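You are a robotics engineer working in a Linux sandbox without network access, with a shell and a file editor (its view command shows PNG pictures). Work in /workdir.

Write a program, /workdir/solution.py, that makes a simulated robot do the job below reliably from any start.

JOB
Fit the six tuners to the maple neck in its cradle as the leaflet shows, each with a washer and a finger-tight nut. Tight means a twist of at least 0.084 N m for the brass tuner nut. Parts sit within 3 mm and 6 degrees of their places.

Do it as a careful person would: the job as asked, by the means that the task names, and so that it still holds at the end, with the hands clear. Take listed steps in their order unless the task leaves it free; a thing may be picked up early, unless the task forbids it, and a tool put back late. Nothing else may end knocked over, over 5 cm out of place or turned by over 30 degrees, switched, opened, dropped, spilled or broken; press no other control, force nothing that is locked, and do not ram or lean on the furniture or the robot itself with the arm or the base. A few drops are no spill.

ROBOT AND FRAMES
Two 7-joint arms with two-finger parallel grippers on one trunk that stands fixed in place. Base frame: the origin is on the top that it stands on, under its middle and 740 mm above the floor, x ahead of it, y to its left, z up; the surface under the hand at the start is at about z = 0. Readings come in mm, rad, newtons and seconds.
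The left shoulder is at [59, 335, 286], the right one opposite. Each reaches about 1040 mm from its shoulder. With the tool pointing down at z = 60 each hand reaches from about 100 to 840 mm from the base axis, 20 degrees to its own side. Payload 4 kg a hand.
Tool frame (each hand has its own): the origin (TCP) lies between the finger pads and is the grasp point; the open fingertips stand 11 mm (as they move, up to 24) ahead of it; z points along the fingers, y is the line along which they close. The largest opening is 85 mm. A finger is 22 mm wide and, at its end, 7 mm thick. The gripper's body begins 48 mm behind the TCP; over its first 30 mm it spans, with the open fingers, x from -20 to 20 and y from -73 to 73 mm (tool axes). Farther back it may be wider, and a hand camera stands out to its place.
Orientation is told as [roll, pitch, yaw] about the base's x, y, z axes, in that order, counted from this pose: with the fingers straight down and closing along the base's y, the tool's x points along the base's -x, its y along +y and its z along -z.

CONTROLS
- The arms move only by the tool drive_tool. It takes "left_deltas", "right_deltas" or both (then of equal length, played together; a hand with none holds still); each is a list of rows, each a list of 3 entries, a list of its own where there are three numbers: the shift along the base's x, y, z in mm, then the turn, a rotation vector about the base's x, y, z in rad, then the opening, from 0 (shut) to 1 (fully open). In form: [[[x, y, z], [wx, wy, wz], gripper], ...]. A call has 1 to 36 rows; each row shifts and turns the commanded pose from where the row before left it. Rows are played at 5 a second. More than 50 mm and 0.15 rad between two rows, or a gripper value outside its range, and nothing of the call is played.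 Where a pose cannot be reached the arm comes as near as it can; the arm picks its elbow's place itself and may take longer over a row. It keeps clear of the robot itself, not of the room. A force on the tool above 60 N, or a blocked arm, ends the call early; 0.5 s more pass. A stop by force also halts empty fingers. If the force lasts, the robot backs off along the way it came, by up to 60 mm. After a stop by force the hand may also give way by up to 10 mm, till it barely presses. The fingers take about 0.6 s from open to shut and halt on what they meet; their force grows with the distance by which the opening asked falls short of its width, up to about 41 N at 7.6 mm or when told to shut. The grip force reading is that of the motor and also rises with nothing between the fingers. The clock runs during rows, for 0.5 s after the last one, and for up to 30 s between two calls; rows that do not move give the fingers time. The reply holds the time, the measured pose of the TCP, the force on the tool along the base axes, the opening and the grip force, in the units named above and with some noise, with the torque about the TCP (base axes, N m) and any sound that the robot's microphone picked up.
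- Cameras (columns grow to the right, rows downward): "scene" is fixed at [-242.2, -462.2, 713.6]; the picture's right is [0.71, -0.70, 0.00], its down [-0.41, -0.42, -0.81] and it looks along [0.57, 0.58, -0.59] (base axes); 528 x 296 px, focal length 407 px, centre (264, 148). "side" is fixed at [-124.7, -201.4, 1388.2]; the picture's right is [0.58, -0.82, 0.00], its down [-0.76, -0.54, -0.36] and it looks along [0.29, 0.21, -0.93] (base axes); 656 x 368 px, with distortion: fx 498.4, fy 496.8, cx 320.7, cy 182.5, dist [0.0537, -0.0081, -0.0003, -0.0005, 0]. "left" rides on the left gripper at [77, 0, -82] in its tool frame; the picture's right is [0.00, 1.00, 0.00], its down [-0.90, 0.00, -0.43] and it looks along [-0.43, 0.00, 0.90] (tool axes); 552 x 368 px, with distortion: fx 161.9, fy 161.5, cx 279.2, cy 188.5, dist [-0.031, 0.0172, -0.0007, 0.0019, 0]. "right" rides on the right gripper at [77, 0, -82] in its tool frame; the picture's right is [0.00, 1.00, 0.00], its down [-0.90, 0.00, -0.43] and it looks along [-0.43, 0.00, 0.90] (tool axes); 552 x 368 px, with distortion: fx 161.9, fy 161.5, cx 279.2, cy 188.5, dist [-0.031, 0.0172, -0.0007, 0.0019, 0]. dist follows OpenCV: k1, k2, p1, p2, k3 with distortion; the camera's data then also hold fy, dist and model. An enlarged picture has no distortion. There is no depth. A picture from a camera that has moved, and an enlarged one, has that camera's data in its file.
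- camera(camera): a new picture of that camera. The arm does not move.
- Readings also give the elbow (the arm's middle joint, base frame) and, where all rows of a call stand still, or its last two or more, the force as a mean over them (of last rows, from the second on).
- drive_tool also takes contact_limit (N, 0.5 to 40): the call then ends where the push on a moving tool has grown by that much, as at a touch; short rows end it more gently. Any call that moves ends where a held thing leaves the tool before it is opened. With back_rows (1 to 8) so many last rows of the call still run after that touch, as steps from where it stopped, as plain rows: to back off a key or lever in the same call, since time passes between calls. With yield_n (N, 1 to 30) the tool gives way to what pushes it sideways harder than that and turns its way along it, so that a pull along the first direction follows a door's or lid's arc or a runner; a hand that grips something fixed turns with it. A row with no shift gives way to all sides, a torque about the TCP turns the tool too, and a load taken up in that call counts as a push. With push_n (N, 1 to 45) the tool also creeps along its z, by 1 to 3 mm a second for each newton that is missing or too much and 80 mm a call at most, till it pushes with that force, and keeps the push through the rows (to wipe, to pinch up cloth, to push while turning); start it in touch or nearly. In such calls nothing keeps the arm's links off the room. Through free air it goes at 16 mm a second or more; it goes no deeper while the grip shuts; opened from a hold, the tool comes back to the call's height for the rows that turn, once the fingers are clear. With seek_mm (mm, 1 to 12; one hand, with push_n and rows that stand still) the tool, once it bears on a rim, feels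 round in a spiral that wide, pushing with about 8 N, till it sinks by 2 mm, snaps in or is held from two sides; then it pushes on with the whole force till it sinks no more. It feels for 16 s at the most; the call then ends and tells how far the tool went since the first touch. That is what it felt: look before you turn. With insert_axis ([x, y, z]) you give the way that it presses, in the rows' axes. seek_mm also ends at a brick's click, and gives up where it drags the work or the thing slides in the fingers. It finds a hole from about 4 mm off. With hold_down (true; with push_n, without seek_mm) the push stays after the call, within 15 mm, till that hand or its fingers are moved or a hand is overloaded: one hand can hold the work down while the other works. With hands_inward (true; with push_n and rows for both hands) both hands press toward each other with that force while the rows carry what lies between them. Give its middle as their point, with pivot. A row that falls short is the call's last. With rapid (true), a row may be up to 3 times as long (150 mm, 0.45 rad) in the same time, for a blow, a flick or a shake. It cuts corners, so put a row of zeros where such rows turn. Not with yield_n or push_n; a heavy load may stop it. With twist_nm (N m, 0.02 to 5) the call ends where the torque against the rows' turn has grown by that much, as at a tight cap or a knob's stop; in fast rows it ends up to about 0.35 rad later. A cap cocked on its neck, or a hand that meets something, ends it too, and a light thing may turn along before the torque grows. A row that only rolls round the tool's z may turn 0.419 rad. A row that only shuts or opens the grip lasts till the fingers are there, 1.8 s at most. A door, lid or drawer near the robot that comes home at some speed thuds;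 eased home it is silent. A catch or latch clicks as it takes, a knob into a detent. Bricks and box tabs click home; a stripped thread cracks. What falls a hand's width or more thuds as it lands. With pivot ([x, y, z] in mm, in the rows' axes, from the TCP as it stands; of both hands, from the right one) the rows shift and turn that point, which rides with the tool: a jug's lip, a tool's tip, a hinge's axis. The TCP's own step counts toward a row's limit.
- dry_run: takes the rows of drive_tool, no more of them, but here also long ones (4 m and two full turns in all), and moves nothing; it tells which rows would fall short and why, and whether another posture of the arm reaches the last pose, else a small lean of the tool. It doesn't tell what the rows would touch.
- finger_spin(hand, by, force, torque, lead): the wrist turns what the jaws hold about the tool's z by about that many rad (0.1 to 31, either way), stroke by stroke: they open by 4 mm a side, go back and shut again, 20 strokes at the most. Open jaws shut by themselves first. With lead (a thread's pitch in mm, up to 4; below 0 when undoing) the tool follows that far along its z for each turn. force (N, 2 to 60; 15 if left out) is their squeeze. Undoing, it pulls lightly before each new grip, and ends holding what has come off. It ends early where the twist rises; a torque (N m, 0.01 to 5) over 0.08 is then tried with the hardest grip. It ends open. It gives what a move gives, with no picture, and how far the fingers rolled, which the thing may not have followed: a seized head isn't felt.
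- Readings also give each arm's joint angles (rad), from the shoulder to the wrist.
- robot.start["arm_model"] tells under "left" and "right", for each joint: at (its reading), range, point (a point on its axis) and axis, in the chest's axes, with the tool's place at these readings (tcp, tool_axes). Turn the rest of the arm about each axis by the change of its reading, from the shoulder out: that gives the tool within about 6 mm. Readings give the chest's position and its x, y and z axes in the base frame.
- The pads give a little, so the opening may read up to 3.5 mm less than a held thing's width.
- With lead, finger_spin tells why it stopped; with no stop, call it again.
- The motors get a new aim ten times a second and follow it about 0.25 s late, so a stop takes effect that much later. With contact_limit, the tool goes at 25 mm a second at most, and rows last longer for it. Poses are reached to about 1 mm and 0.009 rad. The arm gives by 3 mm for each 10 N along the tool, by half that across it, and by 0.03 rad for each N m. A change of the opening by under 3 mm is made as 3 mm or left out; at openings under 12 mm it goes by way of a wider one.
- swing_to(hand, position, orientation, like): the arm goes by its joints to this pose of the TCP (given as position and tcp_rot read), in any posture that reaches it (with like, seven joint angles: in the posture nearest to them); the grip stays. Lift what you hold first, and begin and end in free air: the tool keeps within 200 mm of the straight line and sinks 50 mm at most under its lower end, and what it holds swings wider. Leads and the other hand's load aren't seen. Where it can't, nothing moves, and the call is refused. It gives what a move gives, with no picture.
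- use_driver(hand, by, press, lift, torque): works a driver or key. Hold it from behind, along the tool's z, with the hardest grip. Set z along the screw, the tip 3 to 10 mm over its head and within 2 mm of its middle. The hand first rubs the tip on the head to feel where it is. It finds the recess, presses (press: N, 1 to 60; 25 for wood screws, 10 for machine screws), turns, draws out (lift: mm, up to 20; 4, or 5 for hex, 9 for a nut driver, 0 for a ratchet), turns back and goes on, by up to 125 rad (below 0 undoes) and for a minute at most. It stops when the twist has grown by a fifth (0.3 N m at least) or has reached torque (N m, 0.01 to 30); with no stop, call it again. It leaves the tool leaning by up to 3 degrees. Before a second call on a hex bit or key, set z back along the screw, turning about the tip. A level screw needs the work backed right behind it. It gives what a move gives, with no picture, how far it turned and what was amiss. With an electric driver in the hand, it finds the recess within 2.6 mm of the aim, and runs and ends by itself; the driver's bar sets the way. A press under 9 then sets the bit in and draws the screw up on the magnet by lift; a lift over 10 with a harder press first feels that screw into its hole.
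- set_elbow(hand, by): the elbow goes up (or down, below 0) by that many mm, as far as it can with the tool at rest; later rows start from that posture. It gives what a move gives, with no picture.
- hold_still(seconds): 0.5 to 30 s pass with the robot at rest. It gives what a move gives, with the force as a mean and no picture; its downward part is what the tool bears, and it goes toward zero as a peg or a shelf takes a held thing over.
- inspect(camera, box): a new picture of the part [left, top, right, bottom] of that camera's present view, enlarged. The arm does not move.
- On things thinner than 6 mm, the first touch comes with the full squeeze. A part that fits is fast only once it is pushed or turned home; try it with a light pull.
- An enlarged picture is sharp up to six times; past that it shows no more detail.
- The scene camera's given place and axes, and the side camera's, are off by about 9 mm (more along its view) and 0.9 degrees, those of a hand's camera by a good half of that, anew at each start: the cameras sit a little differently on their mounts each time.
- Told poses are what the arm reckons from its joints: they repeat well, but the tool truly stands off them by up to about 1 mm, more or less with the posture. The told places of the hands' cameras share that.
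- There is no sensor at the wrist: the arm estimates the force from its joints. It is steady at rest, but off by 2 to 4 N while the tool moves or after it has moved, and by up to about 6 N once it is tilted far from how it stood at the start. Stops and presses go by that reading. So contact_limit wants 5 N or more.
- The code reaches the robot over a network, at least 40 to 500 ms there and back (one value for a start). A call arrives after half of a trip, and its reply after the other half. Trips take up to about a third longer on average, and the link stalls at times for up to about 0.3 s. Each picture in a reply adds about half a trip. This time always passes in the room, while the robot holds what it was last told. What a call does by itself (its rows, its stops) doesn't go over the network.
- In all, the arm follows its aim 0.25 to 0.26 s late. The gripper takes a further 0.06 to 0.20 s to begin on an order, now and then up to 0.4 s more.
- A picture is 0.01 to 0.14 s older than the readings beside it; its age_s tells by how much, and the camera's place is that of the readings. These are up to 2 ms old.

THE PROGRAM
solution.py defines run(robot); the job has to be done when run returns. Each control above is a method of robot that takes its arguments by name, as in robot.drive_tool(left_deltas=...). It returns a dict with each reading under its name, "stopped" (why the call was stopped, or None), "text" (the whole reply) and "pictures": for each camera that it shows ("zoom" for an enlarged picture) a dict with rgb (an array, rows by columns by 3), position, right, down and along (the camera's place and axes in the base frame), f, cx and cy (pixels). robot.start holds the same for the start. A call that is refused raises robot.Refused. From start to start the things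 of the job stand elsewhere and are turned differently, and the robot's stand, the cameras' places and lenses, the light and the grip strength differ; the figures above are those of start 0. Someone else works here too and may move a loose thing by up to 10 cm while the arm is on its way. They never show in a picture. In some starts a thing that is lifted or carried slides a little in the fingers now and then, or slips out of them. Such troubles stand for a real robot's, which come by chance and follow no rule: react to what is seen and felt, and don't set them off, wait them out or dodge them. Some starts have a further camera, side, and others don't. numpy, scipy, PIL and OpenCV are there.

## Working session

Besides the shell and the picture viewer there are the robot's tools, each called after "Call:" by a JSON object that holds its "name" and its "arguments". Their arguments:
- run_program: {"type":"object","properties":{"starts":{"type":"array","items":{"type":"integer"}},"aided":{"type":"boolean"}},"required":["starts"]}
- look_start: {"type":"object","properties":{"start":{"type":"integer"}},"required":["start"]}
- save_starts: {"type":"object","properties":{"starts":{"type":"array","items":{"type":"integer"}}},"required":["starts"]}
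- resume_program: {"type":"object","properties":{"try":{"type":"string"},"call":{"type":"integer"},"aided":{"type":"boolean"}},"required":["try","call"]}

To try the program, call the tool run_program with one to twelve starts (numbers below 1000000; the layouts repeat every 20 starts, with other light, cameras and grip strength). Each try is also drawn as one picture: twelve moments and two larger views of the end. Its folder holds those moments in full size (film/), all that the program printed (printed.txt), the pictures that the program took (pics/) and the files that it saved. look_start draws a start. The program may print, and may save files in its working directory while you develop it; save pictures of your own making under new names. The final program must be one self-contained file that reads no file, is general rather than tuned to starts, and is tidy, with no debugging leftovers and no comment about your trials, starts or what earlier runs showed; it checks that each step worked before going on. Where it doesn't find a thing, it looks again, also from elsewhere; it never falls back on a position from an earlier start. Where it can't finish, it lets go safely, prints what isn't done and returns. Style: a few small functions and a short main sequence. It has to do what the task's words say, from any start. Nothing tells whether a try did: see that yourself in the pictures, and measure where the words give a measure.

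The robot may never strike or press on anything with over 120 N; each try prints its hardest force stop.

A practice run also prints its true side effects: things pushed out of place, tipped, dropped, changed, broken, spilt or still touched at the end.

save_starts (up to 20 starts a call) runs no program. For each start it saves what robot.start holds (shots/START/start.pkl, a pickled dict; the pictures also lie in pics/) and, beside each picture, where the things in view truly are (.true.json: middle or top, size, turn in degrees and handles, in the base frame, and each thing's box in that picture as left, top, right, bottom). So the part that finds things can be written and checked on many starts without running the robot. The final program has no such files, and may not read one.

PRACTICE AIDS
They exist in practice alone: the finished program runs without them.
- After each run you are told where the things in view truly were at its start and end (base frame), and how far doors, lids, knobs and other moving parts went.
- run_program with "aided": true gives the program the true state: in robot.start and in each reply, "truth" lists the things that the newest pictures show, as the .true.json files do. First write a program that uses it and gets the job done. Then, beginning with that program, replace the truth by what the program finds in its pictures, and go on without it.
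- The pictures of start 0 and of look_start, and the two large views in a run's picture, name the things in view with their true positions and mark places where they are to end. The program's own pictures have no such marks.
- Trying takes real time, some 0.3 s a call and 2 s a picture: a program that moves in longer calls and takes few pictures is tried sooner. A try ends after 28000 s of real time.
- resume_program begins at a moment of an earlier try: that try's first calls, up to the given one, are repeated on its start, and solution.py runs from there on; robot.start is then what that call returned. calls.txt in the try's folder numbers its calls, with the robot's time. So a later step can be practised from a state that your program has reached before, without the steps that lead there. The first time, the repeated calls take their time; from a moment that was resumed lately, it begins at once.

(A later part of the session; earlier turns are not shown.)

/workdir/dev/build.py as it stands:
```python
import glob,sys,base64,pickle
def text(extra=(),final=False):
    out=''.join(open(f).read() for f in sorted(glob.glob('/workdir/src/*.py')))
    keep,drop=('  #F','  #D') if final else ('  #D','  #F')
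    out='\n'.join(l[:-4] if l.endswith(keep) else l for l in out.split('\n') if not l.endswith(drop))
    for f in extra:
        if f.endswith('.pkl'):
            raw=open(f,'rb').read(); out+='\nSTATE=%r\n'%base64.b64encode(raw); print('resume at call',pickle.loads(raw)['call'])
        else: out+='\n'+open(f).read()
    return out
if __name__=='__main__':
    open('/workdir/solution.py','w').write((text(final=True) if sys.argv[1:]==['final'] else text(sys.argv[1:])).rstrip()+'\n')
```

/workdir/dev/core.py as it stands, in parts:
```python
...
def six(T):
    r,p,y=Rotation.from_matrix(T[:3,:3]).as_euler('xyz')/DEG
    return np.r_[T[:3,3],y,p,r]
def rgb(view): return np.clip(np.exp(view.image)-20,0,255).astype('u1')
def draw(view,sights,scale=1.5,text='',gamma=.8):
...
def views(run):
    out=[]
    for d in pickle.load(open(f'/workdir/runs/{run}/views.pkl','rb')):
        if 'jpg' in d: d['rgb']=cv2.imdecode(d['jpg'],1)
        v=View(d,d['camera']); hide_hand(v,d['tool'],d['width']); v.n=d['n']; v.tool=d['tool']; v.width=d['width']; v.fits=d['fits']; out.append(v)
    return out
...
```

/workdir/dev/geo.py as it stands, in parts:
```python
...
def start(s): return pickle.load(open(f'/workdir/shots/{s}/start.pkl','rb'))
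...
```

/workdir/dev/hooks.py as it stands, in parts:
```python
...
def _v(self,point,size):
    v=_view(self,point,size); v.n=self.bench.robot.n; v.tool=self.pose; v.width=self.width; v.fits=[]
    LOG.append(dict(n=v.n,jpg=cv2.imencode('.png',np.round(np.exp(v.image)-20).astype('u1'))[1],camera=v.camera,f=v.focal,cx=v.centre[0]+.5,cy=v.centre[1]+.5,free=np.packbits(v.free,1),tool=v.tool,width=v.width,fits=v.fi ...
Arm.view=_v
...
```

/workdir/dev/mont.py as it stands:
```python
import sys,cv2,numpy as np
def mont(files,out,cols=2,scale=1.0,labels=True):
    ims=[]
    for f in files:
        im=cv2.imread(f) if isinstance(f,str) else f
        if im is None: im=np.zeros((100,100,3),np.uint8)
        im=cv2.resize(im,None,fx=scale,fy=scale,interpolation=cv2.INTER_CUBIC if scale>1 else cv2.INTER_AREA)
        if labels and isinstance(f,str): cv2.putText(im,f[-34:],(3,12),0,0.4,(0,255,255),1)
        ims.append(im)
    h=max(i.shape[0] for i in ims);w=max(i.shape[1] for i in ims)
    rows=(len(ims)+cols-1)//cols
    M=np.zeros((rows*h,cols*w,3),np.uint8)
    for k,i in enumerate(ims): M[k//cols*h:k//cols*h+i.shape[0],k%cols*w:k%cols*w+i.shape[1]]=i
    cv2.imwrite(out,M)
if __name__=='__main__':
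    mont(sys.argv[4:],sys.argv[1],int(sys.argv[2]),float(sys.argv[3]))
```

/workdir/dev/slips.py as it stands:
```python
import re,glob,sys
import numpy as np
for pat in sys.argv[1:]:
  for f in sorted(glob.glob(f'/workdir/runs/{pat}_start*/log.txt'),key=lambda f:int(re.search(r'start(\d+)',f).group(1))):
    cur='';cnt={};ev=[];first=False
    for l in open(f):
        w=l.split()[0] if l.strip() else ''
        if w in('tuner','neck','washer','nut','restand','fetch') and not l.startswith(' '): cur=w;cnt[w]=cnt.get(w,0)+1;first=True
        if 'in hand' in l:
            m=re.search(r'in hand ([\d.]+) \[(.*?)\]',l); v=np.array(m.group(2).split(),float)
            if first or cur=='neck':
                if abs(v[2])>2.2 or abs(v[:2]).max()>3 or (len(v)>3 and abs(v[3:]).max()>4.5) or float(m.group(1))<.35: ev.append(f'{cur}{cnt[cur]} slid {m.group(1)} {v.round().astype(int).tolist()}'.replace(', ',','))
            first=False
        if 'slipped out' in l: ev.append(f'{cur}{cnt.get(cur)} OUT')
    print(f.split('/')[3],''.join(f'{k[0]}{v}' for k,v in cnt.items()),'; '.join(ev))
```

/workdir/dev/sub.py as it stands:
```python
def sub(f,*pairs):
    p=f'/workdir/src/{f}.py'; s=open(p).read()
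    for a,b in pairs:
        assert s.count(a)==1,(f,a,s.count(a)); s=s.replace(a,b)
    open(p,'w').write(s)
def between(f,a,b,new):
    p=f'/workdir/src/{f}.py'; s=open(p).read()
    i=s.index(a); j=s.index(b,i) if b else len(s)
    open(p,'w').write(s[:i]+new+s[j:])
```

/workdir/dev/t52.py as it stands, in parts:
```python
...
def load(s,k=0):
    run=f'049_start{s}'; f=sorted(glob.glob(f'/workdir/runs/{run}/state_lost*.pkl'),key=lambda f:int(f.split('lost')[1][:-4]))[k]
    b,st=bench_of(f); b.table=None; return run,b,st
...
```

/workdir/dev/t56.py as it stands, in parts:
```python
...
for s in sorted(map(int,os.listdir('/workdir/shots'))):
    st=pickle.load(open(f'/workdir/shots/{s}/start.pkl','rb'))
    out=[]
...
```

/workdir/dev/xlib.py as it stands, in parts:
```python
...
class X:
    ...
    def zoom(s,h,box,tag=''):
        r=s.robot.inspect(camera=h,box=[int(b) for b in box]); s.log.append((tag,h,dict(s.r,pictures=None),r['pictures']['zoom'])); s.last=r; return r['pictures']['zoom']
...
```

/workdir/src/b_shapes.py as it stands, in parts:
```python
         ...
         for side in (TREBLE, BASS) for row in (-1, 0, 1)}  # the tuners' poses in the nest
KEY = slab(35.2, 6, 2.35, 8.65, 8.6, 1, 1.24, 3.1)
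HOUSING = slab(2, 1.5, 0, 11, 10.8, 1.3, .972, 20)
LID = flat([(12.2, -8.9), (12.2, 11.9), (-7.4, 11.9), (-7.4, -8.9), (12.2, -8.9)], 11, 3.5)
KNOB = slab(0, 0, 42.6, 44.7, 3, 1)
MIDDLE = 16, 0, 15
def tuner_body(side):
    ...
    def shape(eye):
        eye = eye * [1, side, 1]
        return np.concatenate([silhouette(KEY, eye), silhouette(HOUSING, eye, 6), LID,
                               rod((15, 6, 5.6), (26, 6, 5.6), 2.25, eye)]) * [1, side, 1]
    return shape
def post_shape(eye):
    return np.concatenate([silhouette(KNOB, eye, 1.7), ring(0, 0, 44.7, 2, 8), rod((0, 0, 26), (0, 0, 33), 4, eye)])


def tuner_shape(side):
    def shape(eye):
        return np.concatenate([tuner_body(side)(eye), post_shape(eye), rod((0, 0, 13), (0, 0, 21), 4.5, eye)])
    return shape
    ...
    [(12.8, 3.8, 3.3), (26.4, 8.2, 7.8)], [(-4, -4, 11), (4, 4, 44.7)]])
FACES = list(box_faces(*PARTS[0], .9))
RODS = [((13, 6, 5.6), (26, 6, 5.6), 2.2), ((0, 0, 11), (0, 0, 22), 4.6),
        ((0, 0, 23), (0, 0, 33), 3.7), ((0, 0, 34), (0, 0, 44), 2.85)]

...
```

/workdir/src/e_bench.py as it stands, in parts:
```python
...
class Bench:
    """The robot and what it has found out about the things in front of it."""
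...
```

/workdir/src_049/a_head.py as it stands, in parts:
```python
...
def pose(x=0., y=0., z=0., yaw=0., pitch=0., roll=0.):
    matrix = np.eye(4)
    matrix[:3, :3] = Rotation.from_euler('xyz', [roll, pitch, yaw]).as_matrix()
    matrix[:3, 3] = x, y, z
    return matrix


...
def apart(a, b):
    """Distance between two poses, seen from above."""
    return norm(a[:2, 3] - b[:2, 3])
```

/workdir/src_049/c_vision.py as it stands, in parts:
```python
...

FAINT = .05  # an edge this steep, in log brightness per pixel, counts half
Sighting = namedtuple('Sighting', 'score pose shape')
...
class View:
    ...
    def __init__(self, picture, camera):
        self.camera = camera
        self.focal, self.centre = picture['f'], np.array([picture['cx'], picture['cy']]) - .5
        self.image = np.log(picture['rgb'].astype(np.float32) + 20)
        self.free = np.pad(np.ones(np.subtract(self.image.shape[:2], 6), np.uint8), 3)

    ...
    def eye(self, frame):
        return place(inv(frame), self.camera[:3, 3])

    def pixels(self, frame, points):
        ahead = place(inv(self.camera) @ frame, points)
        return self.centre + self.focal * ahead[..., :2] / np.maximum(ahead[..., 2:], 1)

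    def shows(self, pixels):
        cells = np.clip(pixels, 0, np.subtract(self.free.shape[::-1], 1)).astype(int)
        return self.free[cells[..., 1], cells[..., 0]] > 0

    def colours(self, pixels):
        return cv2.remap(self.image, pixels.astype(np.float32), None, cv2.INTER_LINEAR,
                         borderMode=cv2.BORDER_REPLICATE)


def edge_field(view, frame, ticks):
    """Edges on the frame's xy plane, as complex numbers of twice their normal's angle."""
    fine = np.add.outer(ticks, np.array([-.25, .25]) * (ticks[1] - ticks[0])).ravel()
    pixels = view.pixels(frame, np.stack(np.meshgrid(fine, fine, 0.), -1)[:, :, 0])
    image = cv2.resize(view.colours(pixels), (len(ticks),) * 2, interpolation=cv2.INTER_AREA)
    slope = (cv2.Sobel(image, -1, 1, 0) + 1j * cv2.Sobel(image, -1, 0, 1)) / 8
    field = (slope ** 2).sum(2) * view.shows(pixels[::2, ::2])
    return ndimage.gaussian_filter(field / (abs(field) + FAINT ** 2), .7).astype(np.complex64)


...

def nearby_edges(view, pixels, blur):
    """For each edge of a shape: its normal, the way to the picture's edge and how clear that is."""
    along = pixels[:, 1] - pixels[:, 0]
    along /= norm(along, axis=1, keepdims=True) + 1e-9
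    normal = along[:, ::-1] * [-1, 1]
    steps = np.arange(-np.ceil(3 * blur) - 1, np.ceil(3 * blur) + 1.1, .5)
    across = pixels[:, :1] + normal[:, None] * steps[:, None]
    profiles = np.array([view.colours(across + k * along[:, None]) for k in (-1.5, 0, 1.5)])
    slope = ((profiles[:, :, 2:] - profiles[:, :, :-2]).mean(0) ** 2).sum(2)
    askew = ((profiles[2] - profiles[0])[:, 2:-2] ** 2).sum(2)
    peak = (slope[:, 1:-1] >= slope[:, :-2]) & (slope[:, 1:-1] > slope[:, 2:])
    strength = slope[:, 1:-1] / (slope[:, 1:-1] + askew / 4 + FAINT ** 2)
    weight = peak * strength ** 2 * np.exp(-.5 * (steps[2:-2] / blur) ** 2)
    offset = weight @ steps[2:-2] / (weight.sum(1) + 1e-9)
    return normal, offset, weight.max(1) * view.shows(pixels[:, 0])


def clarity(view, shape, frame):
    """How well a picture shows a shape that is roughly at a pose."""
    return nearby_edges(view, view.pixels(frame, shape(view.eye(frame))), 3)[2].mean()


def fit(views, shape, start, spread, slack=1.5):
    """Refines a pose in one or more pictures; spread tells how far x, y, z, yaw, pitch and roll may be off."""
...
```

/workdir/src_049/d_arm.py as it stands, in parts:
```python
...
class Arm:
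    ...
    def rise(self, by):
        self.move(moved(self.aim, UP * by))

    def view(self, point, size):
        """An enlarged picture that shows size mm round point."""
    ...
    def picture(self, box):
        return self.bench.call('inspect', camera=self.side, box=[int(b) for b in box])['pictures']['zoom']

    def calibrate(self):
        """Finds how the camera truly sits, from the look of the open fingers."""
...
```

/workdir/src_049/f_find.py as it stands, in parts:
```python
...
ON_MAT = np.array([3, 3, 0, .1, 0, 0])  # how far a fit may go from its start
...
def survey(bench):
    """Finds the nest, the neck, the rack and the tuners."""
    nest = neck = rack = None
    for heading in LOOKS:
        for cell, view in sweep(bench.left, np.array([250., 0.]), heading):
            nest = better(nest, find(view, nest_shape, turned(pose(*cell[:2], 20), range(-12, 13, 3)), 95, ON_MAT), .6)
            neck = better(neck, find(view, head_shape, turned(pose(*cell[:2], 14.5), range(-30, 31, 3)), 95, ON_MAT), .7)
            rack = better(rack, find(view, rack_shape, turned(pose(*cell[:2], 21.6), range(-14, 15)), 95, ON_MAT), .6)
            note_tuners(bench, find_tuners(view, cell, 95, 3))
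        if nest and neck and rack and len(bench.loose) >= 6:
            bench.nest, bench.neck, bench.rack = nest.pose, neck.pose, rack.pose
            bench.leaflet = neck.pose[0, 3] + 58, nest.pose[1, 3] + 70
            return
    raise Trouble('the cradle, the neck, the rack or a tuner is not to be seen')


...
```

View /workdir/view/a.png

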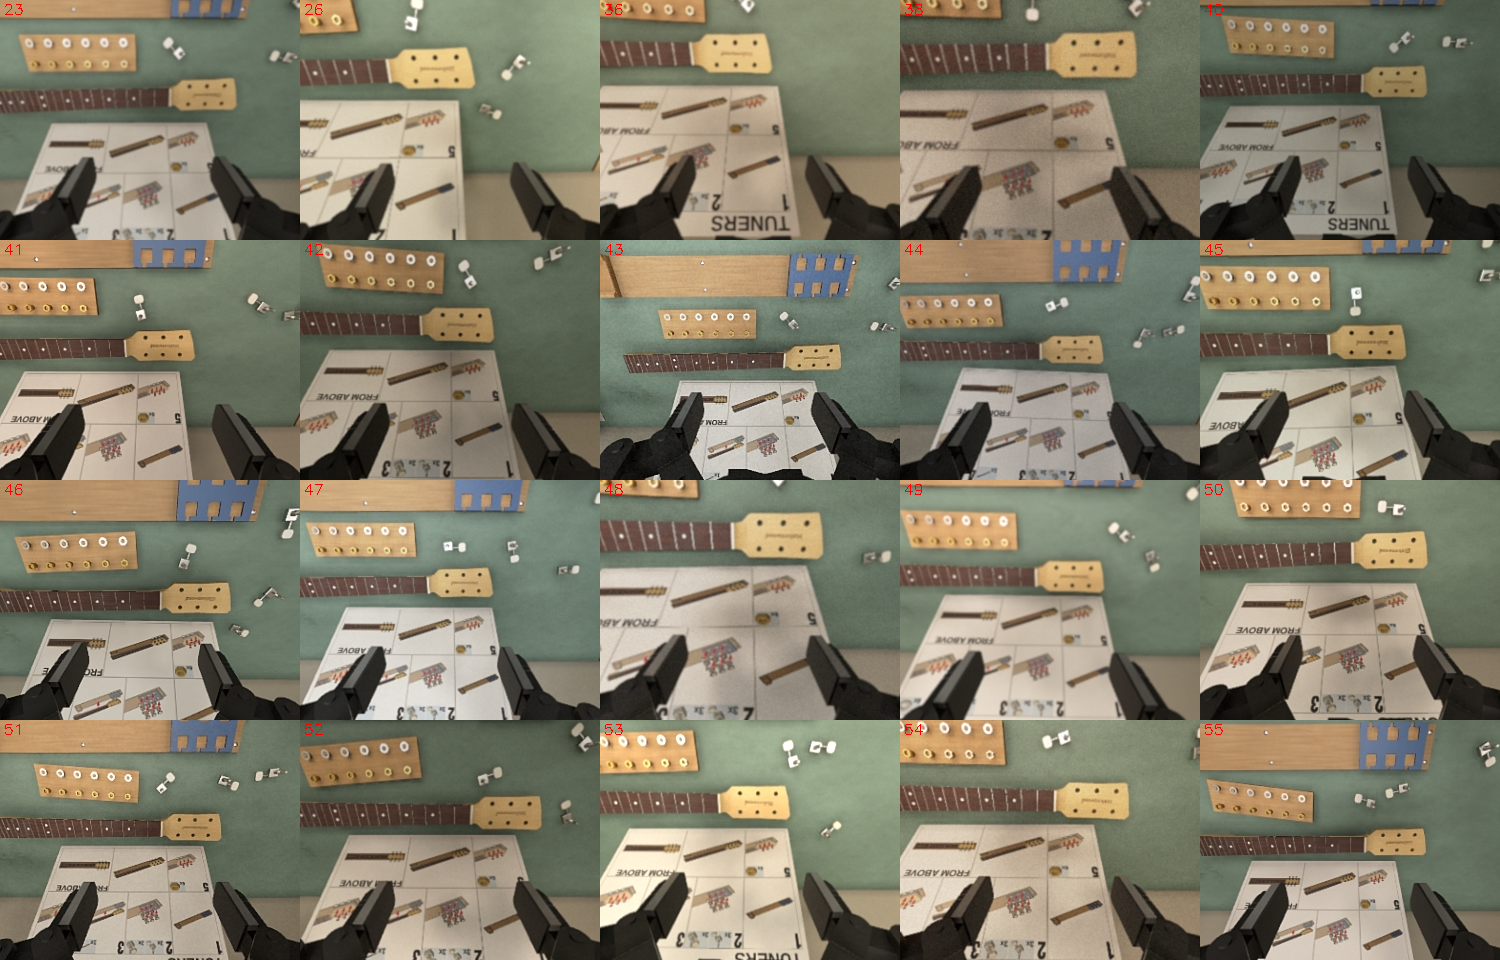

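```bash
cd /workdir/dev; cat > t57.py <<'EOF'
from core import *
import core
old=core.nearby_edges
def variant(mode):
    def ne(view, pixels, blur):
        along = pixels[:, 1] - pixels[:, 0]
        along /= norm(along, axis=1, keepdims=True) + 1e-9
        normal = along[:, ::-1] * [-1, 1]
        steps = np.arange(-np.ceil(3 * blur) - 1, np.ceil(3 * blur) + 1.1, .5)
        across = pixels[:, :1] + normal[:, None] * steps[:, None]
        profiles = np.exp(np.array([view.colours(across + k * along[:, None]) for k in (-1.5, 0, 1.5)]))
        if mode=='mean': profiles=profiles/profiles.mean((0,2),keepdims=True)
        elif mode=='sqrt': profiles=2*np.sqrt(profiles/profiles.mean((0,2),keepdims=True))
        slope = ((profiles[:, :, 2:] - profiles[:, :, :-2]).mean(0) ** 2).sum(2)
        askew = ((profiles[2] - profiles[0])[:, 2:-2] ** 2).sum(2)
        peak = (slope[:, 1:-1] >= slope[:, :-2]) & (slope[:, 1:-1] > slope[:, 2:])
        strength = slope[:, 1:-1] / (slope[:, 1:-1] + askew / 4 + FAINT ** 2)
        weight = peak * strength ** 2 * np.exp(-.5 * (steps[2:-2] / blur) ** 2)
        offset = weight @ steps[2:-2] / (weight.sum(1) + 1e-9)
        return normal, offset, weight.max(1) * view.shows(pixels[:, 0])
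    return ne
SH=dict(nest_shape=nest_shape,head_shape=head_shape,rack_shape=rack_shape)
for run in sys.argv[1:]:
    V=[v for v in views(run) if v.n<50][:14]; line_=run[4:]
    for name,shape in SH.items():
        F=[(s,v,p,st) for v in V for s,p,e,nm,st in v.fits if nm==name]; top=max(F,key=lambda f:f[0])[2]
        line_+=' | '+name[:4]
        for mode in('old','sqrt','mean'):
            core.nearby_edges=old if mode=='old' else variant(mode)
            R=[fit([v],shape,st,ON_MAT) for s,v,p,st in F]
            line_+=' %.2f/%.2f'%(max(r.score for r in R if apart(r.pose,top)<8),max([0]+[r.score for r in R if apart(r.pose,top)>=8]))
    print(line_)
EOF
python3 t57.py 050_start{26,36,38,23,20,29,32,33,34,27} | cut -c1-200
```

```text
start26 | nest 0.75/0.31 0.75/0.29 0.75/0.29 | head 0.57/0.50 0.67/0.52 0.78/0.54 | rack 0.77/0.38 0.82/0.40 0.85/0.42
start36 | nest 0.76/0.40 0.78/0.42 0.78/0.43 | head 0.58/0.45 0.68/0.45 0.78/0.45 | rack 0.48/0.42 0.50/0.44 0.52/0.44
start38 | nest 0.65/0.36 0.66/0.36 0.66/0.35 | head 0.54/0.41 0.67/0.42 0.76/0.46 | rack 0.73/0.41 0.78/0.41 0.81/0.43
start23 | nest 0.77/0.46 0.78/0.46 0.78/0.47 | head 0.68/0.48 0.76/0.50 0.82/0.52 | rack 0.79/0.63 0.82/0.65 0.84/0.67
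start20 | nest 0.83/0.50 0.83/0.52 0.84/0.52 | head 0.80/0.51 0.85/0.53 0.90/0.55 | rack 0.76/0.62 0.77/0.63 0.79/0.64
start29 | nest 0.77/0.50 0.78/0.49 0.78/0.49 | head 0.75/0.49 0.81/0.50 0.87/0.50 | rack 0.82/0.65 0.84/0.66 0.85/0.67
start32 | nest 0.83/0.50 0.83/0.51 0.83/0.51 | head 0.87/0.50 0.91/0.52 0.94/0.54 | rack 0.81/0.70 0.83/0.71 0.85/0.73
start33 | nest 0.87/0.46 0.86/0.46 0.85/0.46 | head 0.88/0.47 0.91/0.46 0.94/0.46 | rack 0.68/0.43 0.68/0.46 0.67/0.47
start34 | nest 0.80/0.44 0.81/0.45 0.81/0.45 | head 0.71/0.46 0.80/0.47 0.88/0.45 | rack 0.53/0.42 0.55/0.43 0.56/0.44
start27 | nest 0.85/0.51 0.85/0.52 0.85/0.52 | head 0.84/0.54 0.90/0.54 0.92/0.54 | rack 0.83/0.51 0.86/0.52 0.87/0.53
```

```bash
cd /workdir/dev; cat > t58.py <<'EOF'
exec(open('t57.py').read().split('SH=')[0])
from collections import defaultdict
new=variant('mean'); D=defaultdict(list); rng=np.random.default_rng(0)
for run in sys.argv[1:]:
    for v in views(run):
        F=sorted(v.fits,key=lambda f:-f[0]); seen=set()
        for s,p,e,nm,st in F:
            if nm in seen or rng.random()>.5: seen.add(nm); continue
            seen.add(nm); sh=(lambda e:lambda eye:e.astype(float))(e); r=[]
            for f in(old,new):
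                core.nearby_edges=f; r.append(fit([v],sh,p,np.array([1,1,0,.02,0,0]),.6))
            D[nm,min(int(s/.2),3)].append((r[0].score,r[1].score,norm((r[0].pose-r[1].pose)[:3,3])))
for k in sorted(D):
    a=np.array(D[k])
    if len(a)>3: print(k,len(a),'old %.2f new %.2f diff %s shift %s'%(a[:,0].mean(),a[:,1].mean(),np.percentile(a[:,1]-a[:,0],[2,50,98]),np.percentile(a[:,2],[50,95])))
EOF
python3 t58.py 050_start{20,29,32,27} 049_start10 048_start10 | cut -c1-200
```

```text
('board_shape', 3) 27 old 0.89 new 0.88 diff [-0.04 -0.01  0.01] shift [0.05 0.1 ]
('corner_shape', 3) 6 old 0.73 new 0.76 diff [-0.01  0.03  0.07] shift [0.11 0.15]
('fallen_shape', 3) 12 old 0.71 new 0.67 diff [-0.07 -0.04  0.  ] shift [0.09 0.13]
('head_shape', 0) 29 old 0.13 new 0.13 diff [-0.01  0.    0.01] shift [0.19 0.47]
('head_shape', 1) 24 old 0.24 new 0.25 diff [-0.01  0.    0.05] shift [0.29 0.94]
('head_shape', 2) 6 old 0.48 new 0.53 diff [-0.01  0.01  0.2 ] shift [0.3  0.73]
('head_shape', 3) 29 old 0.78 new 0.87 diff [0.02 0.08 0.2 ] shift [0.05 0.35]
('neck_shape', 3) 4 old 0.79 new 0.84 diff [0.01 0.06 0.08] shift [0.07 0.24]
('nest_shape', 0) 27 old 0.13 new 0.13 diff [-0.01  0.    0.01] shift [0.19 0.39]
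('nest_shape', 1) 36 old 0.29 new 0.29 diff [-0.01  0.    0.01] shift [0.21 0.52]
('nest_shape', 2) 6 old 0.52 new 0.53 diff [0.01 0.01 0.03] shift [0.08 0.3 ]
('nest_shape', 3) 34 old 0.71 new 0.73 diff [-0.01  0.01  0.06] shift [0.04 0.25]
('nut_shape', 1) 17 old 0.24 new 0.24 diff [-0.02  0.    0.02] shift [0.07 0.26]
('nut_shape', 2) 15 old 0.58 new 0.61 diff [-0.02  0.    0.14] shift [0.02 0.12]
('nut_shape', 3) 76 old 0.70 new 0.73 diff [-0.03  0.01  0.18] shift [0.03 0.08]
('outline_shape', 3) 4 old 0.82 new 0.81 diff [-0.01 -0.01 -0.01] shift [0.05 0.08]
('posts_shape', 1) 6 old 0.34 new 0.35 diff [-0.01  0.    0.03] shift [0.03 0.07]
('posts_shape', 2) 94 old 0.52 new 0.52 diff [-0.01  0.    0.02] shift [0.02 0.06]
('posts_shape', 3) 39 old 0.65 new 0.65 diff [-0.01 -0.    0.02] shift [0.02 0.04]
('rack_shape', 0) 52 old 0.09 new 0.09 diff [-0.01  0.    0.02] shift [0.19 0.49]
('rack_shape', 1) 10 old 0.24 new 0.25 diff [-0.    0.01  0.03] shift [0.13 0.32]
('rack_shape', 2) 6 old 0.50 new 0.53 diff [0.01 0.04 0.05] shift [0.11 0.59]
('rack_shape', 3) 6 old 0.79 new 0.83 diff [0.02 0.03 0.06] shift [0.04 0.06]
('tuner_shape', 1) 30 old 0.30 new 0.30 diff [-0.02 -0.    0.01] shift [0.16 0.54]
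('tuner_shape', 2) 22 old 0.56 new 0.54 diff [-0.06 -0.02 -0.  ] shift [0.08 0.27]
('tuner_shape', 3) 93 old 0.68 new 0.67 diff [-0.08 -0.02  0.04] shift [0.04 0.18]
('washer_shape', 0) 25 old 0.13 new 0.13 diff [-0.01  0.    0.01] shift [0.11 0.27]
('washer_shape', 1) 17 old 0.30 new 0.30 diff [-0.09  0.    0.07] shift [0.15 0.6 ]
('washer_shape', 2) 29 old 0.51 new 0.50 diff [-0.04  0.    0.02] shift [0.07 0.21]
('washer_shape', 3) 61 old 0.74 new 0.76 diff [-0.04  0.02  0.1 ] shift [0.04 0.08]
```

```bash
cd /workdir/dev; cat > p62.py <<'EOF'
from sub import *
sub('c_vision',("""    peak = (slope[:, 1:-1] >= slope[:, :-2]) & (slope[:, 1:-1] > slope[:, 2:])
    strength = slope[:, 1:-1] / (slope[:, 1:-1] + askew / 4 + FAINT ** 2)
""","""    peak = (rise[:, 1:-1] >= rise[:, :-2]) & (rise[:, 1:-1] > rise[:, 2:])
    strength = slope[:, 1:-1] / (slope[:, 1:-1] + askew / 4 + FAINT ** 2)
"""),("""    slope = ((profiles[:, :, 2:] - profiles[:, :, :-2]).mean(0) ** 2).sum(2)
""","""    slope, rise = (((levels[:, :, 2:] - levels[:, :, :-2]).mean(0) ** 2).sum(2)
                   for levels in (profiles, np.exp(profiles)))  # blur shifts the log's edges toward the dark
"""))
EOF
python3 p62.py; cat > oldne.py <<'EOF'
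import re
_src=open('/workdir/src_049/c_vision.py').read()
OLDNE=_src[_src.index('def nearby_edges'):_src.index('def clarity')].replace('def nearby_edges','def old')
EOF
sed -i 's/^old=core.nearby_edges/from oldne import OLDNE; exec(OLDNE); hybrid=core.nearby_edges/; s/core.nearby_edges=old if mode==.old. else variant(mode)/core.nearby_edges=old if mode=="old" else hybrid if mode=="sqrt" else variant(mode)/' t57.py
sed -i "s/new=variant('mean')/new=hybrid/" t58.py
python3 t57.py 050_start{26,36,38,23,20,34} | cut -c1-200; python3 t58.py 050_start{20,29,32,27} 049_start10 048_start10 | cut -c1-200 | grep -v ", 0)"; ls ../runs/050_start26/pics | head -8
```

```text
start26 | nest 0.75/0.31 0.75/0.29 0.75/0.29 | head 0.57/0.50 0.77/0.54 0.78/0.54 | rack 0.77/0.38 0.84/0.42 0.85/0.42
start36 | nest 0.76/0.40 0.78/0.43 0.78/0.43 | head 0.58/0.45 0.79/0.46 0.78/0.45 | rack 0.48/0.42 0.52/0.44 0.52/0.44
start38 | nest 0.65/0.36 0.66/0.35 0.66/0.35 | head 0.54/0.41 0.76/0.46 0.76/0.46 | rack 0.73/0.41 0.81/0.43 0.81/0.43
start23 | nest 0.77/0.46 0.78/0.46 0.78/0.47 | head 0.68/0.48 0.81/0.52 0.82/0.52 | rack 0.79/0.63 0.84/0.67 0.84/0.67
start20 | nest 0.83/0.50 0.84/0.52 0.84/0.52 | head 0.80/0.51 0.90/0.55 0.90/0.55 | rack 0.76/0.62 0.78/0.63 0.79/0.64
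start34 | nest 0.80/0.44 0.81/0.45 0.81/0.45 | head 0.71/0.46 0.88/0.46 0.88/0.45 | rack 0.53/0.42 0.55/0.44 0.56/0.44
('board_shape', 3) 27 old 0.89 new 0.88 diff [-0.04 -0.01  0.01] shift [0.04 0.1 ]
('corner_shape', 3) 6 old 0.73 new 0.76 diff [-0.01  0.03  0.08] shift [0.1  0.16]
('fallen_shape', 3) 12 old 0.71 new 0.68 diff [-0.07 -0.04  0.  ] shift [0.08 0.15]
('head_shape', 1) 24 old 0.24 new 0.25 diff [-0.01  0.    0.05] shift [0.26 0.93]
('head_shape', 2) 6 old 0.48 new 0.53 diff [0.   0.02 0.2 ] shift [0.31 0.76]
('head_shape', 3) 29 old 0.78 new 0.87 diff [0.02 0.08 0.19] shift [0.05 0.34]
('neck_shape', 3) 4 old 0.79 new 0.84 diff [0.02 0.06 0.08] shift [0.07 0.27]
('nest_shape', 1) 36 old 0.29 new 0.29 diff [-0.02 -0.    0.01] shift [0.22 0.49]
('nest_shape', 2) 6 old 0.52 new 0.53 diff [0.01 0.02 0.03] shift [0.08 0.3 ]
('nest_shape', 3) 34 old 0.71 new 0.73 diff [-0.    0.01  0.06] shift [0.05 0.24]
('nut_shape', 1) 17 old 0.24 new 0.24 diff [-0.02  0.    0.02] shift [0.08 0.32]
('nut_shape', 2) 15 old 0.58 new 0.62 diff [-0.02  0.01  0.16] shift [0.03 0.12]
('nut_shape', 3) 76 old 0.70 new 0.73 diff [-0.03  0.01  0.18] shift [0.03 0.09]
('outline_shape', 3) 4 old 0.82 new 0.82 diff [-0.02 -0.01  0.  ] shift [0.04 0.06]
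('posts_shape', 1) 6 old 0.34 new 0.35 diff [-0.    0.    0.04] shift [0.04 0.07]
('posts_shape', 2) 94 old 0.52 new 0.52 diff [-0.02  0.    0.02] shift [0.02 0.05]
('posts_shape', 3) 39 old 0.65 new 0.66 diff [-0.01  0.    0.02] shift [0.02 0.04]
('rack_shape', 1) 10 old 0.24 new 0.25 diff [-0.    0.    0.03] shift [0.16 0.28]
('rack_shape', 2) 6 old 0.50 new 0.53 diff [0.01 0.03 0.05] shift [0.09 0.5 ]
('rack_shape', 3) 6 old 0.79 new 0.83 diff [0.02 0.03 0.05] shift [0.04 0.06]
('tuner_shape', 1) 30 old 0.30 new 0.30 diff [-0.02 -0.    0.02] shift [0.16 0.48]
('tuner_shape', 2) 22 old 0.56 new 0.54 diff [-0.06 -0.02  0.  ] shift [0.08 0.3 ]
('tuner_shape', 3) 93 old 0.68 new 0.67 diff [-0.07 -0.01  0.05] shift [0.03 0.21]
('washer_shape', 1) 17 old 0.30 new 0.30 diff [-0.09  0.01  0.07] shift [0.14 0.4 ]
('washer_shape', 2) 29 old 0.51 new 0.51 diff [-0.05  0.    0.05] shift [0.07 0.25]
('washer_shape', 3) 61 old 0.74 new 0.76 diff [-0.04  0.01  0.1 ] shift [0.03 0.09]
000_left.json
000_left.png
000_right.json
000_right.png
000_scene.json
000_scene.png
000_side.json
000_side.png
```

```bash
cd /workdir/dev; cp ../src_049/c_vision.py ../src/c_vision.py; cat > p63.py <<'EOF'
from sub import *
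sub('c_vision',("self.image = np.log(picture['rgb'].astype(np.float32) + 20)","self.image = picture['rgb'].astype(np.float32) + 20"),
("    image = cv2.resize(view.colours(pixels), (len(ticks),) * 2, interpolation=cv2.INTER_AREA)",
 "    image = np.log(cv2.resize(view.colours(pixels), (len(ticks),) * 2, interpolation=cv2.INTER_AREA))"),
("""for k in (-1.5, 0, 1.5)])
""","""for k in (-1.5, 0, 1.5)])
    profiles /= profiles.mean((0, 2), keepdims=True)
"""),("an edge this steep, in log brightness per pixel, counts half","an edge counts half if the brightness changes by this share per pixel"))
EOF
python3 p63.py; sed -i 's/np.round(np.exp(v.image)-20)/np.round(v.image-20)/' hooks.py; sed -i 's/np.exp(view.image)-20/view.image-20/' core.py; grep -n "np.exp(v" *.py | cut -c1-100 | head
cat > t59.py <<'EOF'
from core import *
import core,re
SRC=open('/workdir/src/b_shapes.py').read()
rng=np.random.default_rng(1); S=[]
for run in ['050_start%d'%s for s in(26,36,38,23,20,29,32,33,34,27)]+['049_start10','048_start10','045_start2','045_start5','045_start17']:
    items=[]
    for v in views(run):
        for nm in('tuner_shape','fallen_shape'):
            F=[f for f in v.fits if f[3]==nm and f[0]>.55]
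            if F:
                s,p,e,_,st=max(F,key=lambda f:f[0]); maker=tuner_shape if nm=='tuner_shape' else fallen_shape
                side=min((1,-1),key=lambda sd:KDTree(maker(sd)(v.eye(p))[:,0]).query(e[:,0])[0].mean())
                items.append((v,nm,side,p))
    for nm,k in(('tuner_shape',7),('fallen_shape',6)):
        it=[i for i in items if i[1]==nm]; S+=[it[i] for i in rng.permutation(len(it))[:k]]
print(len(S),sum(i[1]=='fallen_shape' for i in S))
def ev(src):
    g=dict(globals()); exec(src,g); R={'tuner_shape':[],'fallen_shape':[]}
    for v,nm,side,p in S: R[nm].append(fit([v],g[nm](side),p,np.array([.5,.5,0,.02,0,0]),.3).score)
    return np.array([np.mean(R['tuner_shape']),np.mean(R['fallen_shape'])])
t=time.time(); base=ev(SRC); print(base.round(3).tolist(),time.time()-t)
TR=[("8.65, 8.6, 1, 1.24","8.65, %.2f, 1, 1.24",8.6),("0, 11, 10.8, 1.3","0, 11, %.2f, 1.3",10.8),("44.7, 3, 1)","44.7, %.2f, 1)",3),("5.6), 2.25, eye","5.6), %.2f, eye",2.25),
("(0, 0, 33), 4, eye","(0, 0, 33), %.2f, eye",4),("(0, 0, 21), 4.5, eye","(0, 0, 21), %.2f, eye",4.5),("44.7, 2, 8","44.7, %.2f, 8",2),("5.6), 2.2), (","5.6), %.2f), (",2.2),("22), 4.6)","22), %.2f)",4.6),("33), 3.7)","33), %.2f)",3.7),("44), 2.85)","44), %.2f)",2.85),("PARTS[0], .9)","PARTS[0], %.2f)",.9)]
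for a,b,x in TR:
    assert SRC.count(a)==1,a
    print(a,[(d,(1000*(ev(SRC.replace(a,b%(x+d)))-base)).round().tolist()) for d in(-.25,-.12,.12)],flush=True)
EOF
timeout 570 python3 t59.py | cut -c1-200
```

```text
t19.py:11:        im[ok]=np.clip(np.exp(v.colours(px))-20,0,255)[ok]; best[ok]=d[ok]
t23.py:10:        im[ok]=np.clip(np.exp(v.colours(px))-20,0,255)[ok]; best[ok]=d[ok]
t26.py:5:    im=np.clip(np.exp(v.colours(v.pixels(frame,P)))-20,0,255).astype('u1')[...,::-1].copy()
t28.py:15:        im=np.clip(np.exp(v.colours(v.pixels(F,Q)))-20,0,255).astype('u1')[...,::-1].copy(
146 41
[0.662, 0.691] 2.4494729042053223
8.65, 8.6, 1, 1.24 [(-0.25, [-25.0, 8.0]), (-0.12, [-1.0, 13.0]), (0.12, [-22.0, -36.0])]
0, 11, 10.8, 1.3 [(-0.25, [-5.0, 0.0]), (-0.12, [-2.0, 0.0]), (0.12, [-7.0, 0.0])]
44.7, 3, 1) [(-0.25, [-3.0, -1.0]), (-0.12, [1.0, 0.0]), (0.12, [-8.0, -2.0])]
5.6), 2.25, eye [(-0.25, [-0.0, 0.0]), (-0.12, [2.0, 0.0]), (0.12, [-7.0, 0.0])]
(0, 0, 33), 4, eye [(-0.25, [-3.0, 0.0]), (-0.12, [-1.0, 0.0]), (0.12, [-1.0, 0.0])]
(0, 0, 21), 4.5, eye [(-0.25, [-3.0, 0.0]), (-0.12, [-1.0, 0.0]), (0.12, [-0.0, 0.0])]
44.7, 2, 8 [(-0.25, [-11.0, 0.0]), (-0.12, [-3.0, 0.0]), (0.12, [-3.0, 0.0])]
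5.6), 2.2), ( [(-0.25, [0.0, 2.0]), (-0.12, [0.0, 1.0]), (0.12, [0.0, -7.0])]
22), 4.6) [(-0.25, [0.0, -1.0]), (-0.12, [0.0, -1.0]), (0.12, [0.0, -3.0])]
33), 3.7) [(-0.25, [0.0, -3.0]), (-0.12, [0.0, -2.0]), (0.12, [0.0, 0.0])]
44), 2.85) [(-0.25, [0.0, -3.0]), (-0.12, [0.0, -1.0]), (0.12, [0.0, -1.0])]
PARTS[0], .9) [(-0.25, [0.0, -19.0]), (-0.12, [0.0, -5.0]), (0.12, [0.0, -6.0])]
```

```bash
cd /workdir/dev; cat > p64.py <<'EOF'
from sub import *
sub('b_shapes',("8.65, 8.6, 1, 1.24","8.65, 8.5, 1, 1.24"),("5.6), 2.25, eye","5.6), 2.15, eye"),("5.6), 2.2), (","5.6), 2.15), ("))
sub('f_find',("95, ON_MAT), .7)","95, ON_MAT), .6)"))
EOF
python3 p64.py; ls ../runs/050_start26/pics | sed -n 9,20p | tr '\n' ' '; grep -n inspect ../runs/050_start26/calls.txt | head -3 | cut -c1-200; cat ../runs/050_start26/pics/$(ls ../runs/050_start26/pics | grep zoom | head -1) | cut -c1-400
```

```text
003_zoom.json 003_zoom.png 005_zoom.json 005_zoom.png 009_zoom.json 009_zoom.png 011_zoom.json 011_zoom.png 014_zoom.json 014_zoom.png 016_zoom.json 016_zoom.png 2:2 7.7 s inspect
4:4 12.6 s inspect
6:6 21.3 s inspect
{"position": [231.2, -700.0, 313.1], "right": [-0.9063, -0.4226, -0.001], "down": [-0.3814, 0.8168, 0.4328], "along": [-0.182, 0.3926, -0.9015], "f": 326.1, "cx": 277.8, "cy": 4.7, "age_s": 0.123}
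```

```bash
cd /workdir/dev; cat > t60.py <<'EOF'
from core import *
import core,os
from oldne import OLDNE
exec(OLDNE.replace('np.array([view.colours(across + k * along[:, None]) for k in (-1.5, 0, 1.5)])','np.log([view.colours(across + k * along[:, None]) for k in (-1.5, 0, 1.5)])')); new=core.nearby_edges
_f=core.fit; B=[0]
def f2(*a):
    s=_f(*a); B[0]=max(B[0],s.score); return s
core.fit=f2
class R: Refused=Exception
for s in (23,26,36,38,0,1,4,6,8,10,13,16):
    d=f'/workdir/runs/{"050" if s>19 else "049"}_start{s}/pics/'; R.start=pickle.load(open(f'/workdir/shots/{s}/start.pkl','rb')); out=f'{s}'
    for side,f in zip(('right','left'),sorted(glob.glob(d+'*zoom.json'))):
        p=json.load(open(f)); p['rgb']=cv2.imread(f[:-4]+'png')[...,::-1]; M=[]
        for ne in(old,new):
            core.nearby_edges=ne; a=getattr(Bench(R),side); a.picture=lambda box:p; B[0]=0; a.calibrate(); M.append((a.mount,B[0]))
        D=M[1][0]@inv(M[0][0]); out+=' | %.2f %.2f %s'%(M[0][1],M[1][1],six(D@pose(z=40))-[0,0,40,0,0,0])
    print(out)
EOF
python3 t60.py | cut -c1-200
```

```text
23 | 0.95 0.92 [-0.1  -0.08 -0.16  0.09 -0.09  0.15] | 0.87 0.92 [ 0.13 -0.   -0.05  0.01  0.1   0.02]
26 | 0.94 0.91 [-0.08 -0.   -0.09  0.06 -0.06  0.05] | 0.86 0.90 [ 0.17  0.03 -0.02 -0.    0.15 -0.01]
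36 | 0.93 0.93 [-0.14 -0.03 -0.09  0.1  -0.11  0.1 ] | 0.87 0.90 [ 0.08  0.03 -0.16  0.08  0.05  0.02]
38 | 0.93 0.88 [-0.17 -0.01 -0.1   0.1  -0.18  0.08] | 0.80 0.86 [-0.12 -0.02 -0.13  0.01 -0.17  0.03]
0 | 0.91 0.92 [ 0.14 -0.04 -0.13  0.03  0.15  0.01] | 0.93 0.91 [ 0.06  0.01 -0.06 -0.08  0.08 -0.07]
1 | 0.91 0.94 [-0.02 -0.08 -0.09  0.09 -0.04  0.14] | 0.94 0.92 [-0.1   0.03 -0.17 -0.25 -0.12 -0.15]
4 | 0.91 0.91 [-0.22 -0.05 -0.17  0.13 -0.22  0.13] | 0.93 0.95 [ 0.06 -0.03 -0.05  0.05  0.03  0.07]
6 | 0.94 0.94 [ 0.05 -0.02 -0.08  0.04  0.01  0.03] | 0.90 0.90 [ 0.09  0.01 -0.02 -0.04  0.12 -0.04]
8 | 0.94 0.93 [-0.09 -0.07 -0.08 -0.01 -0.1   0.08] | 0.93 0.90 [-0.06  0.02 -0.13 -0.1  -0.07 -0.1 ]
10 | 0.96 0.93 [-0.04  0.03 -0.05  0.08  0.    0.05] | 0.88 0.93 [ 0.03 -0.03 -0.12  0.08 -0.02  0.07]
13 | 0.88 0.93 [ 0.15  0.02 -0.12 -0.05  0.07 -0.04] | 0.93 0.91 [ 0.1   0.   -0.01 -0.02  0.11 -0.01]
16 | 0.96 0.95 [ 0.12  0.02 -0.12  0.04  0.13  0.02] | 0.96 0.93 [-0.07  0.03 -0.17 -0.26 -0.12 -0.13]
```

```bash
cd /workdir; for s in 20 29 32; do grep -n -B7 -A4 "right hand did not" runs/050_start$s/log.txt | cut -c1-260; echo; done; python3 dev/slips.py 050
```

```text
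209-    [-0.78, 0.443, -0.283, 1.384, 0.126, 1.342, -0.101] 1.2555785261397379
210-    [-0.347, 0.436, -0.236, 1.388, 0.108, 1.344, -0.089] 0.5703393747690128
211-    [0.084, 0.424, -0.178, 1.396, 0.079, 1.34, -0.061] 1.2038820083652133
212-    [0.513, 0.417, -0.133, 1.396, 0.061, 1.347, -0.049] 1.0955751961099625
213-    [0.942, 0.407, -0.086, 1.403, 0.037, 1.342, -0.033] 0.4119094378897753
214-    [1.388, 0.401, -0.01, 1.398, 0.003, 1.353, -0.002] 0.183806495515223
215-#488 drive_tool {'right_deltas': 9} t 914.8 ('r', [166.8, 253.1, 186.7], [0.002, -0.002, -1.489], 'F', [0.9, -0.7, -2.1], 'T', [-0.03, 0.27, -0.06], 'w', 21.1, 0.1) ['right hand out of reach, approached as far as the arm can: row 6 (row 6: the arm would me
216:Setback: the right hand did not get to its place.
217-# 488 914.8
218-#492 dry  2: the arm would meet the other arm; short by 39.0 mm and 0
219-#493 dry  2: the arm would meet the other arm; short by 22.0 mm and 0
220-#494 dry  3: the arm would meet the other arm; short by 8.0 mm and 0.

183-UNWIND [1.244, 0.274, 0.279, 2.208, -0.131, 0.672, 0.531]
184-    [-0.344, 0.557, 0.871, 1.408, -0.415, 1.435, 0.368] 0.8050180022535482
185-    [0.094, 0.522, 0.663, 1.405, -0.318, 1.421, 0.288] 0.8103344317746993
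186-    [0.543, 0.485, 0.469, 1.403, -0.225, 1.401, 0.202] 0.4621448159767981
187-    [0.969, 0.443, 0.232, 1.398, -0.11, 1.379, 0.103] 0.8986430535511633
188-    [1.388, 0.401, -0.014, 1.398, 0.005, 1.356, -0.005] 0.7801074005215016
189-#450 drive_tool {'right_deltas': 9} t 887.0 ('r', [168.3, 261.4, 179.5], [-0.002, -0.005, -1.469], 'F', [0.2, -0.2, 1.8], 'T', [0.0, -0.08, 0.15], 'w', 21.2, 0.1) ['right hand out of reach, approached as far as the arm can: row 6 (row 6: the arm would meet
190:Setback: the right hand did not get to its place.
191-# 450 887.0
192-#454 dry  2: the arm would meet the other arm; short by 35.0 mm and 0
193-#455 dry  2: the arm would meet the other arm; short by 21.0 mm and 0
194-#456 dry  3: the arm would meet the other arm; short by 13.0 mm and 0

174-UNWIND [1.021, 0.276, 0.0, 2.199, -0.002, 0.668, 0.384]
175-    [-0.367, 0.534, 0.819, 1.408, -0.387, 1.419, 0.344] 1.186983508927148
176-    [0.073, 0.497, 0.609, 1.41, -0.286, 1.396, 0.257] 0.5425494445943326
177-    [0.517, 0.471, 0.414, 1.403, -0.194, 1.388, 0.169] 0.9867047033782643
178-    [0.937, 0.435, 0.176, 1.4, -0.086, 1.367, 0.073] 0.4940284449579364
179-    [1.386, 0.398, -0.012, 1.405, 0.005, 1.346, -0.002] 0.6715898591717129
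180-#454 drive_tool {'right_deltas': 9} t 972.3 ('r', [168.0, 262.8, 178.7], [0.0, -0.005, -1.47], 'F', [0.9, 1.2, 3.0], 'T', [-0.14, 0.15, 0.02], 'w', 21.3, 0.0) ['right hand out of reach, approached as far as the arm can: row 6 (row 6: the arm would meet the
181:Setback: the right hand did not get to its place.
182-# 454 972.3
183-#458 dry  2: the arm would meet the other arm; short by 34.0 mm and 0
184-#459 dry  2: the arm would meet the other arm; short by 20.0 mm and 0
185-#460 dry  2: the arm would meet the other arm; short by 13.0 mm and 0

050_start20 t6n1w6n6 
050_start23  
050_start26  
050_start27 t7n1w6n6 tuner5 OUT
050_start29 t6n1w6n6 
050_start32 t7n1w6n6 
050_start33 t6n1w6n6 
050_start34 t7n1w6n6 
050_start36  
050_start38  
```

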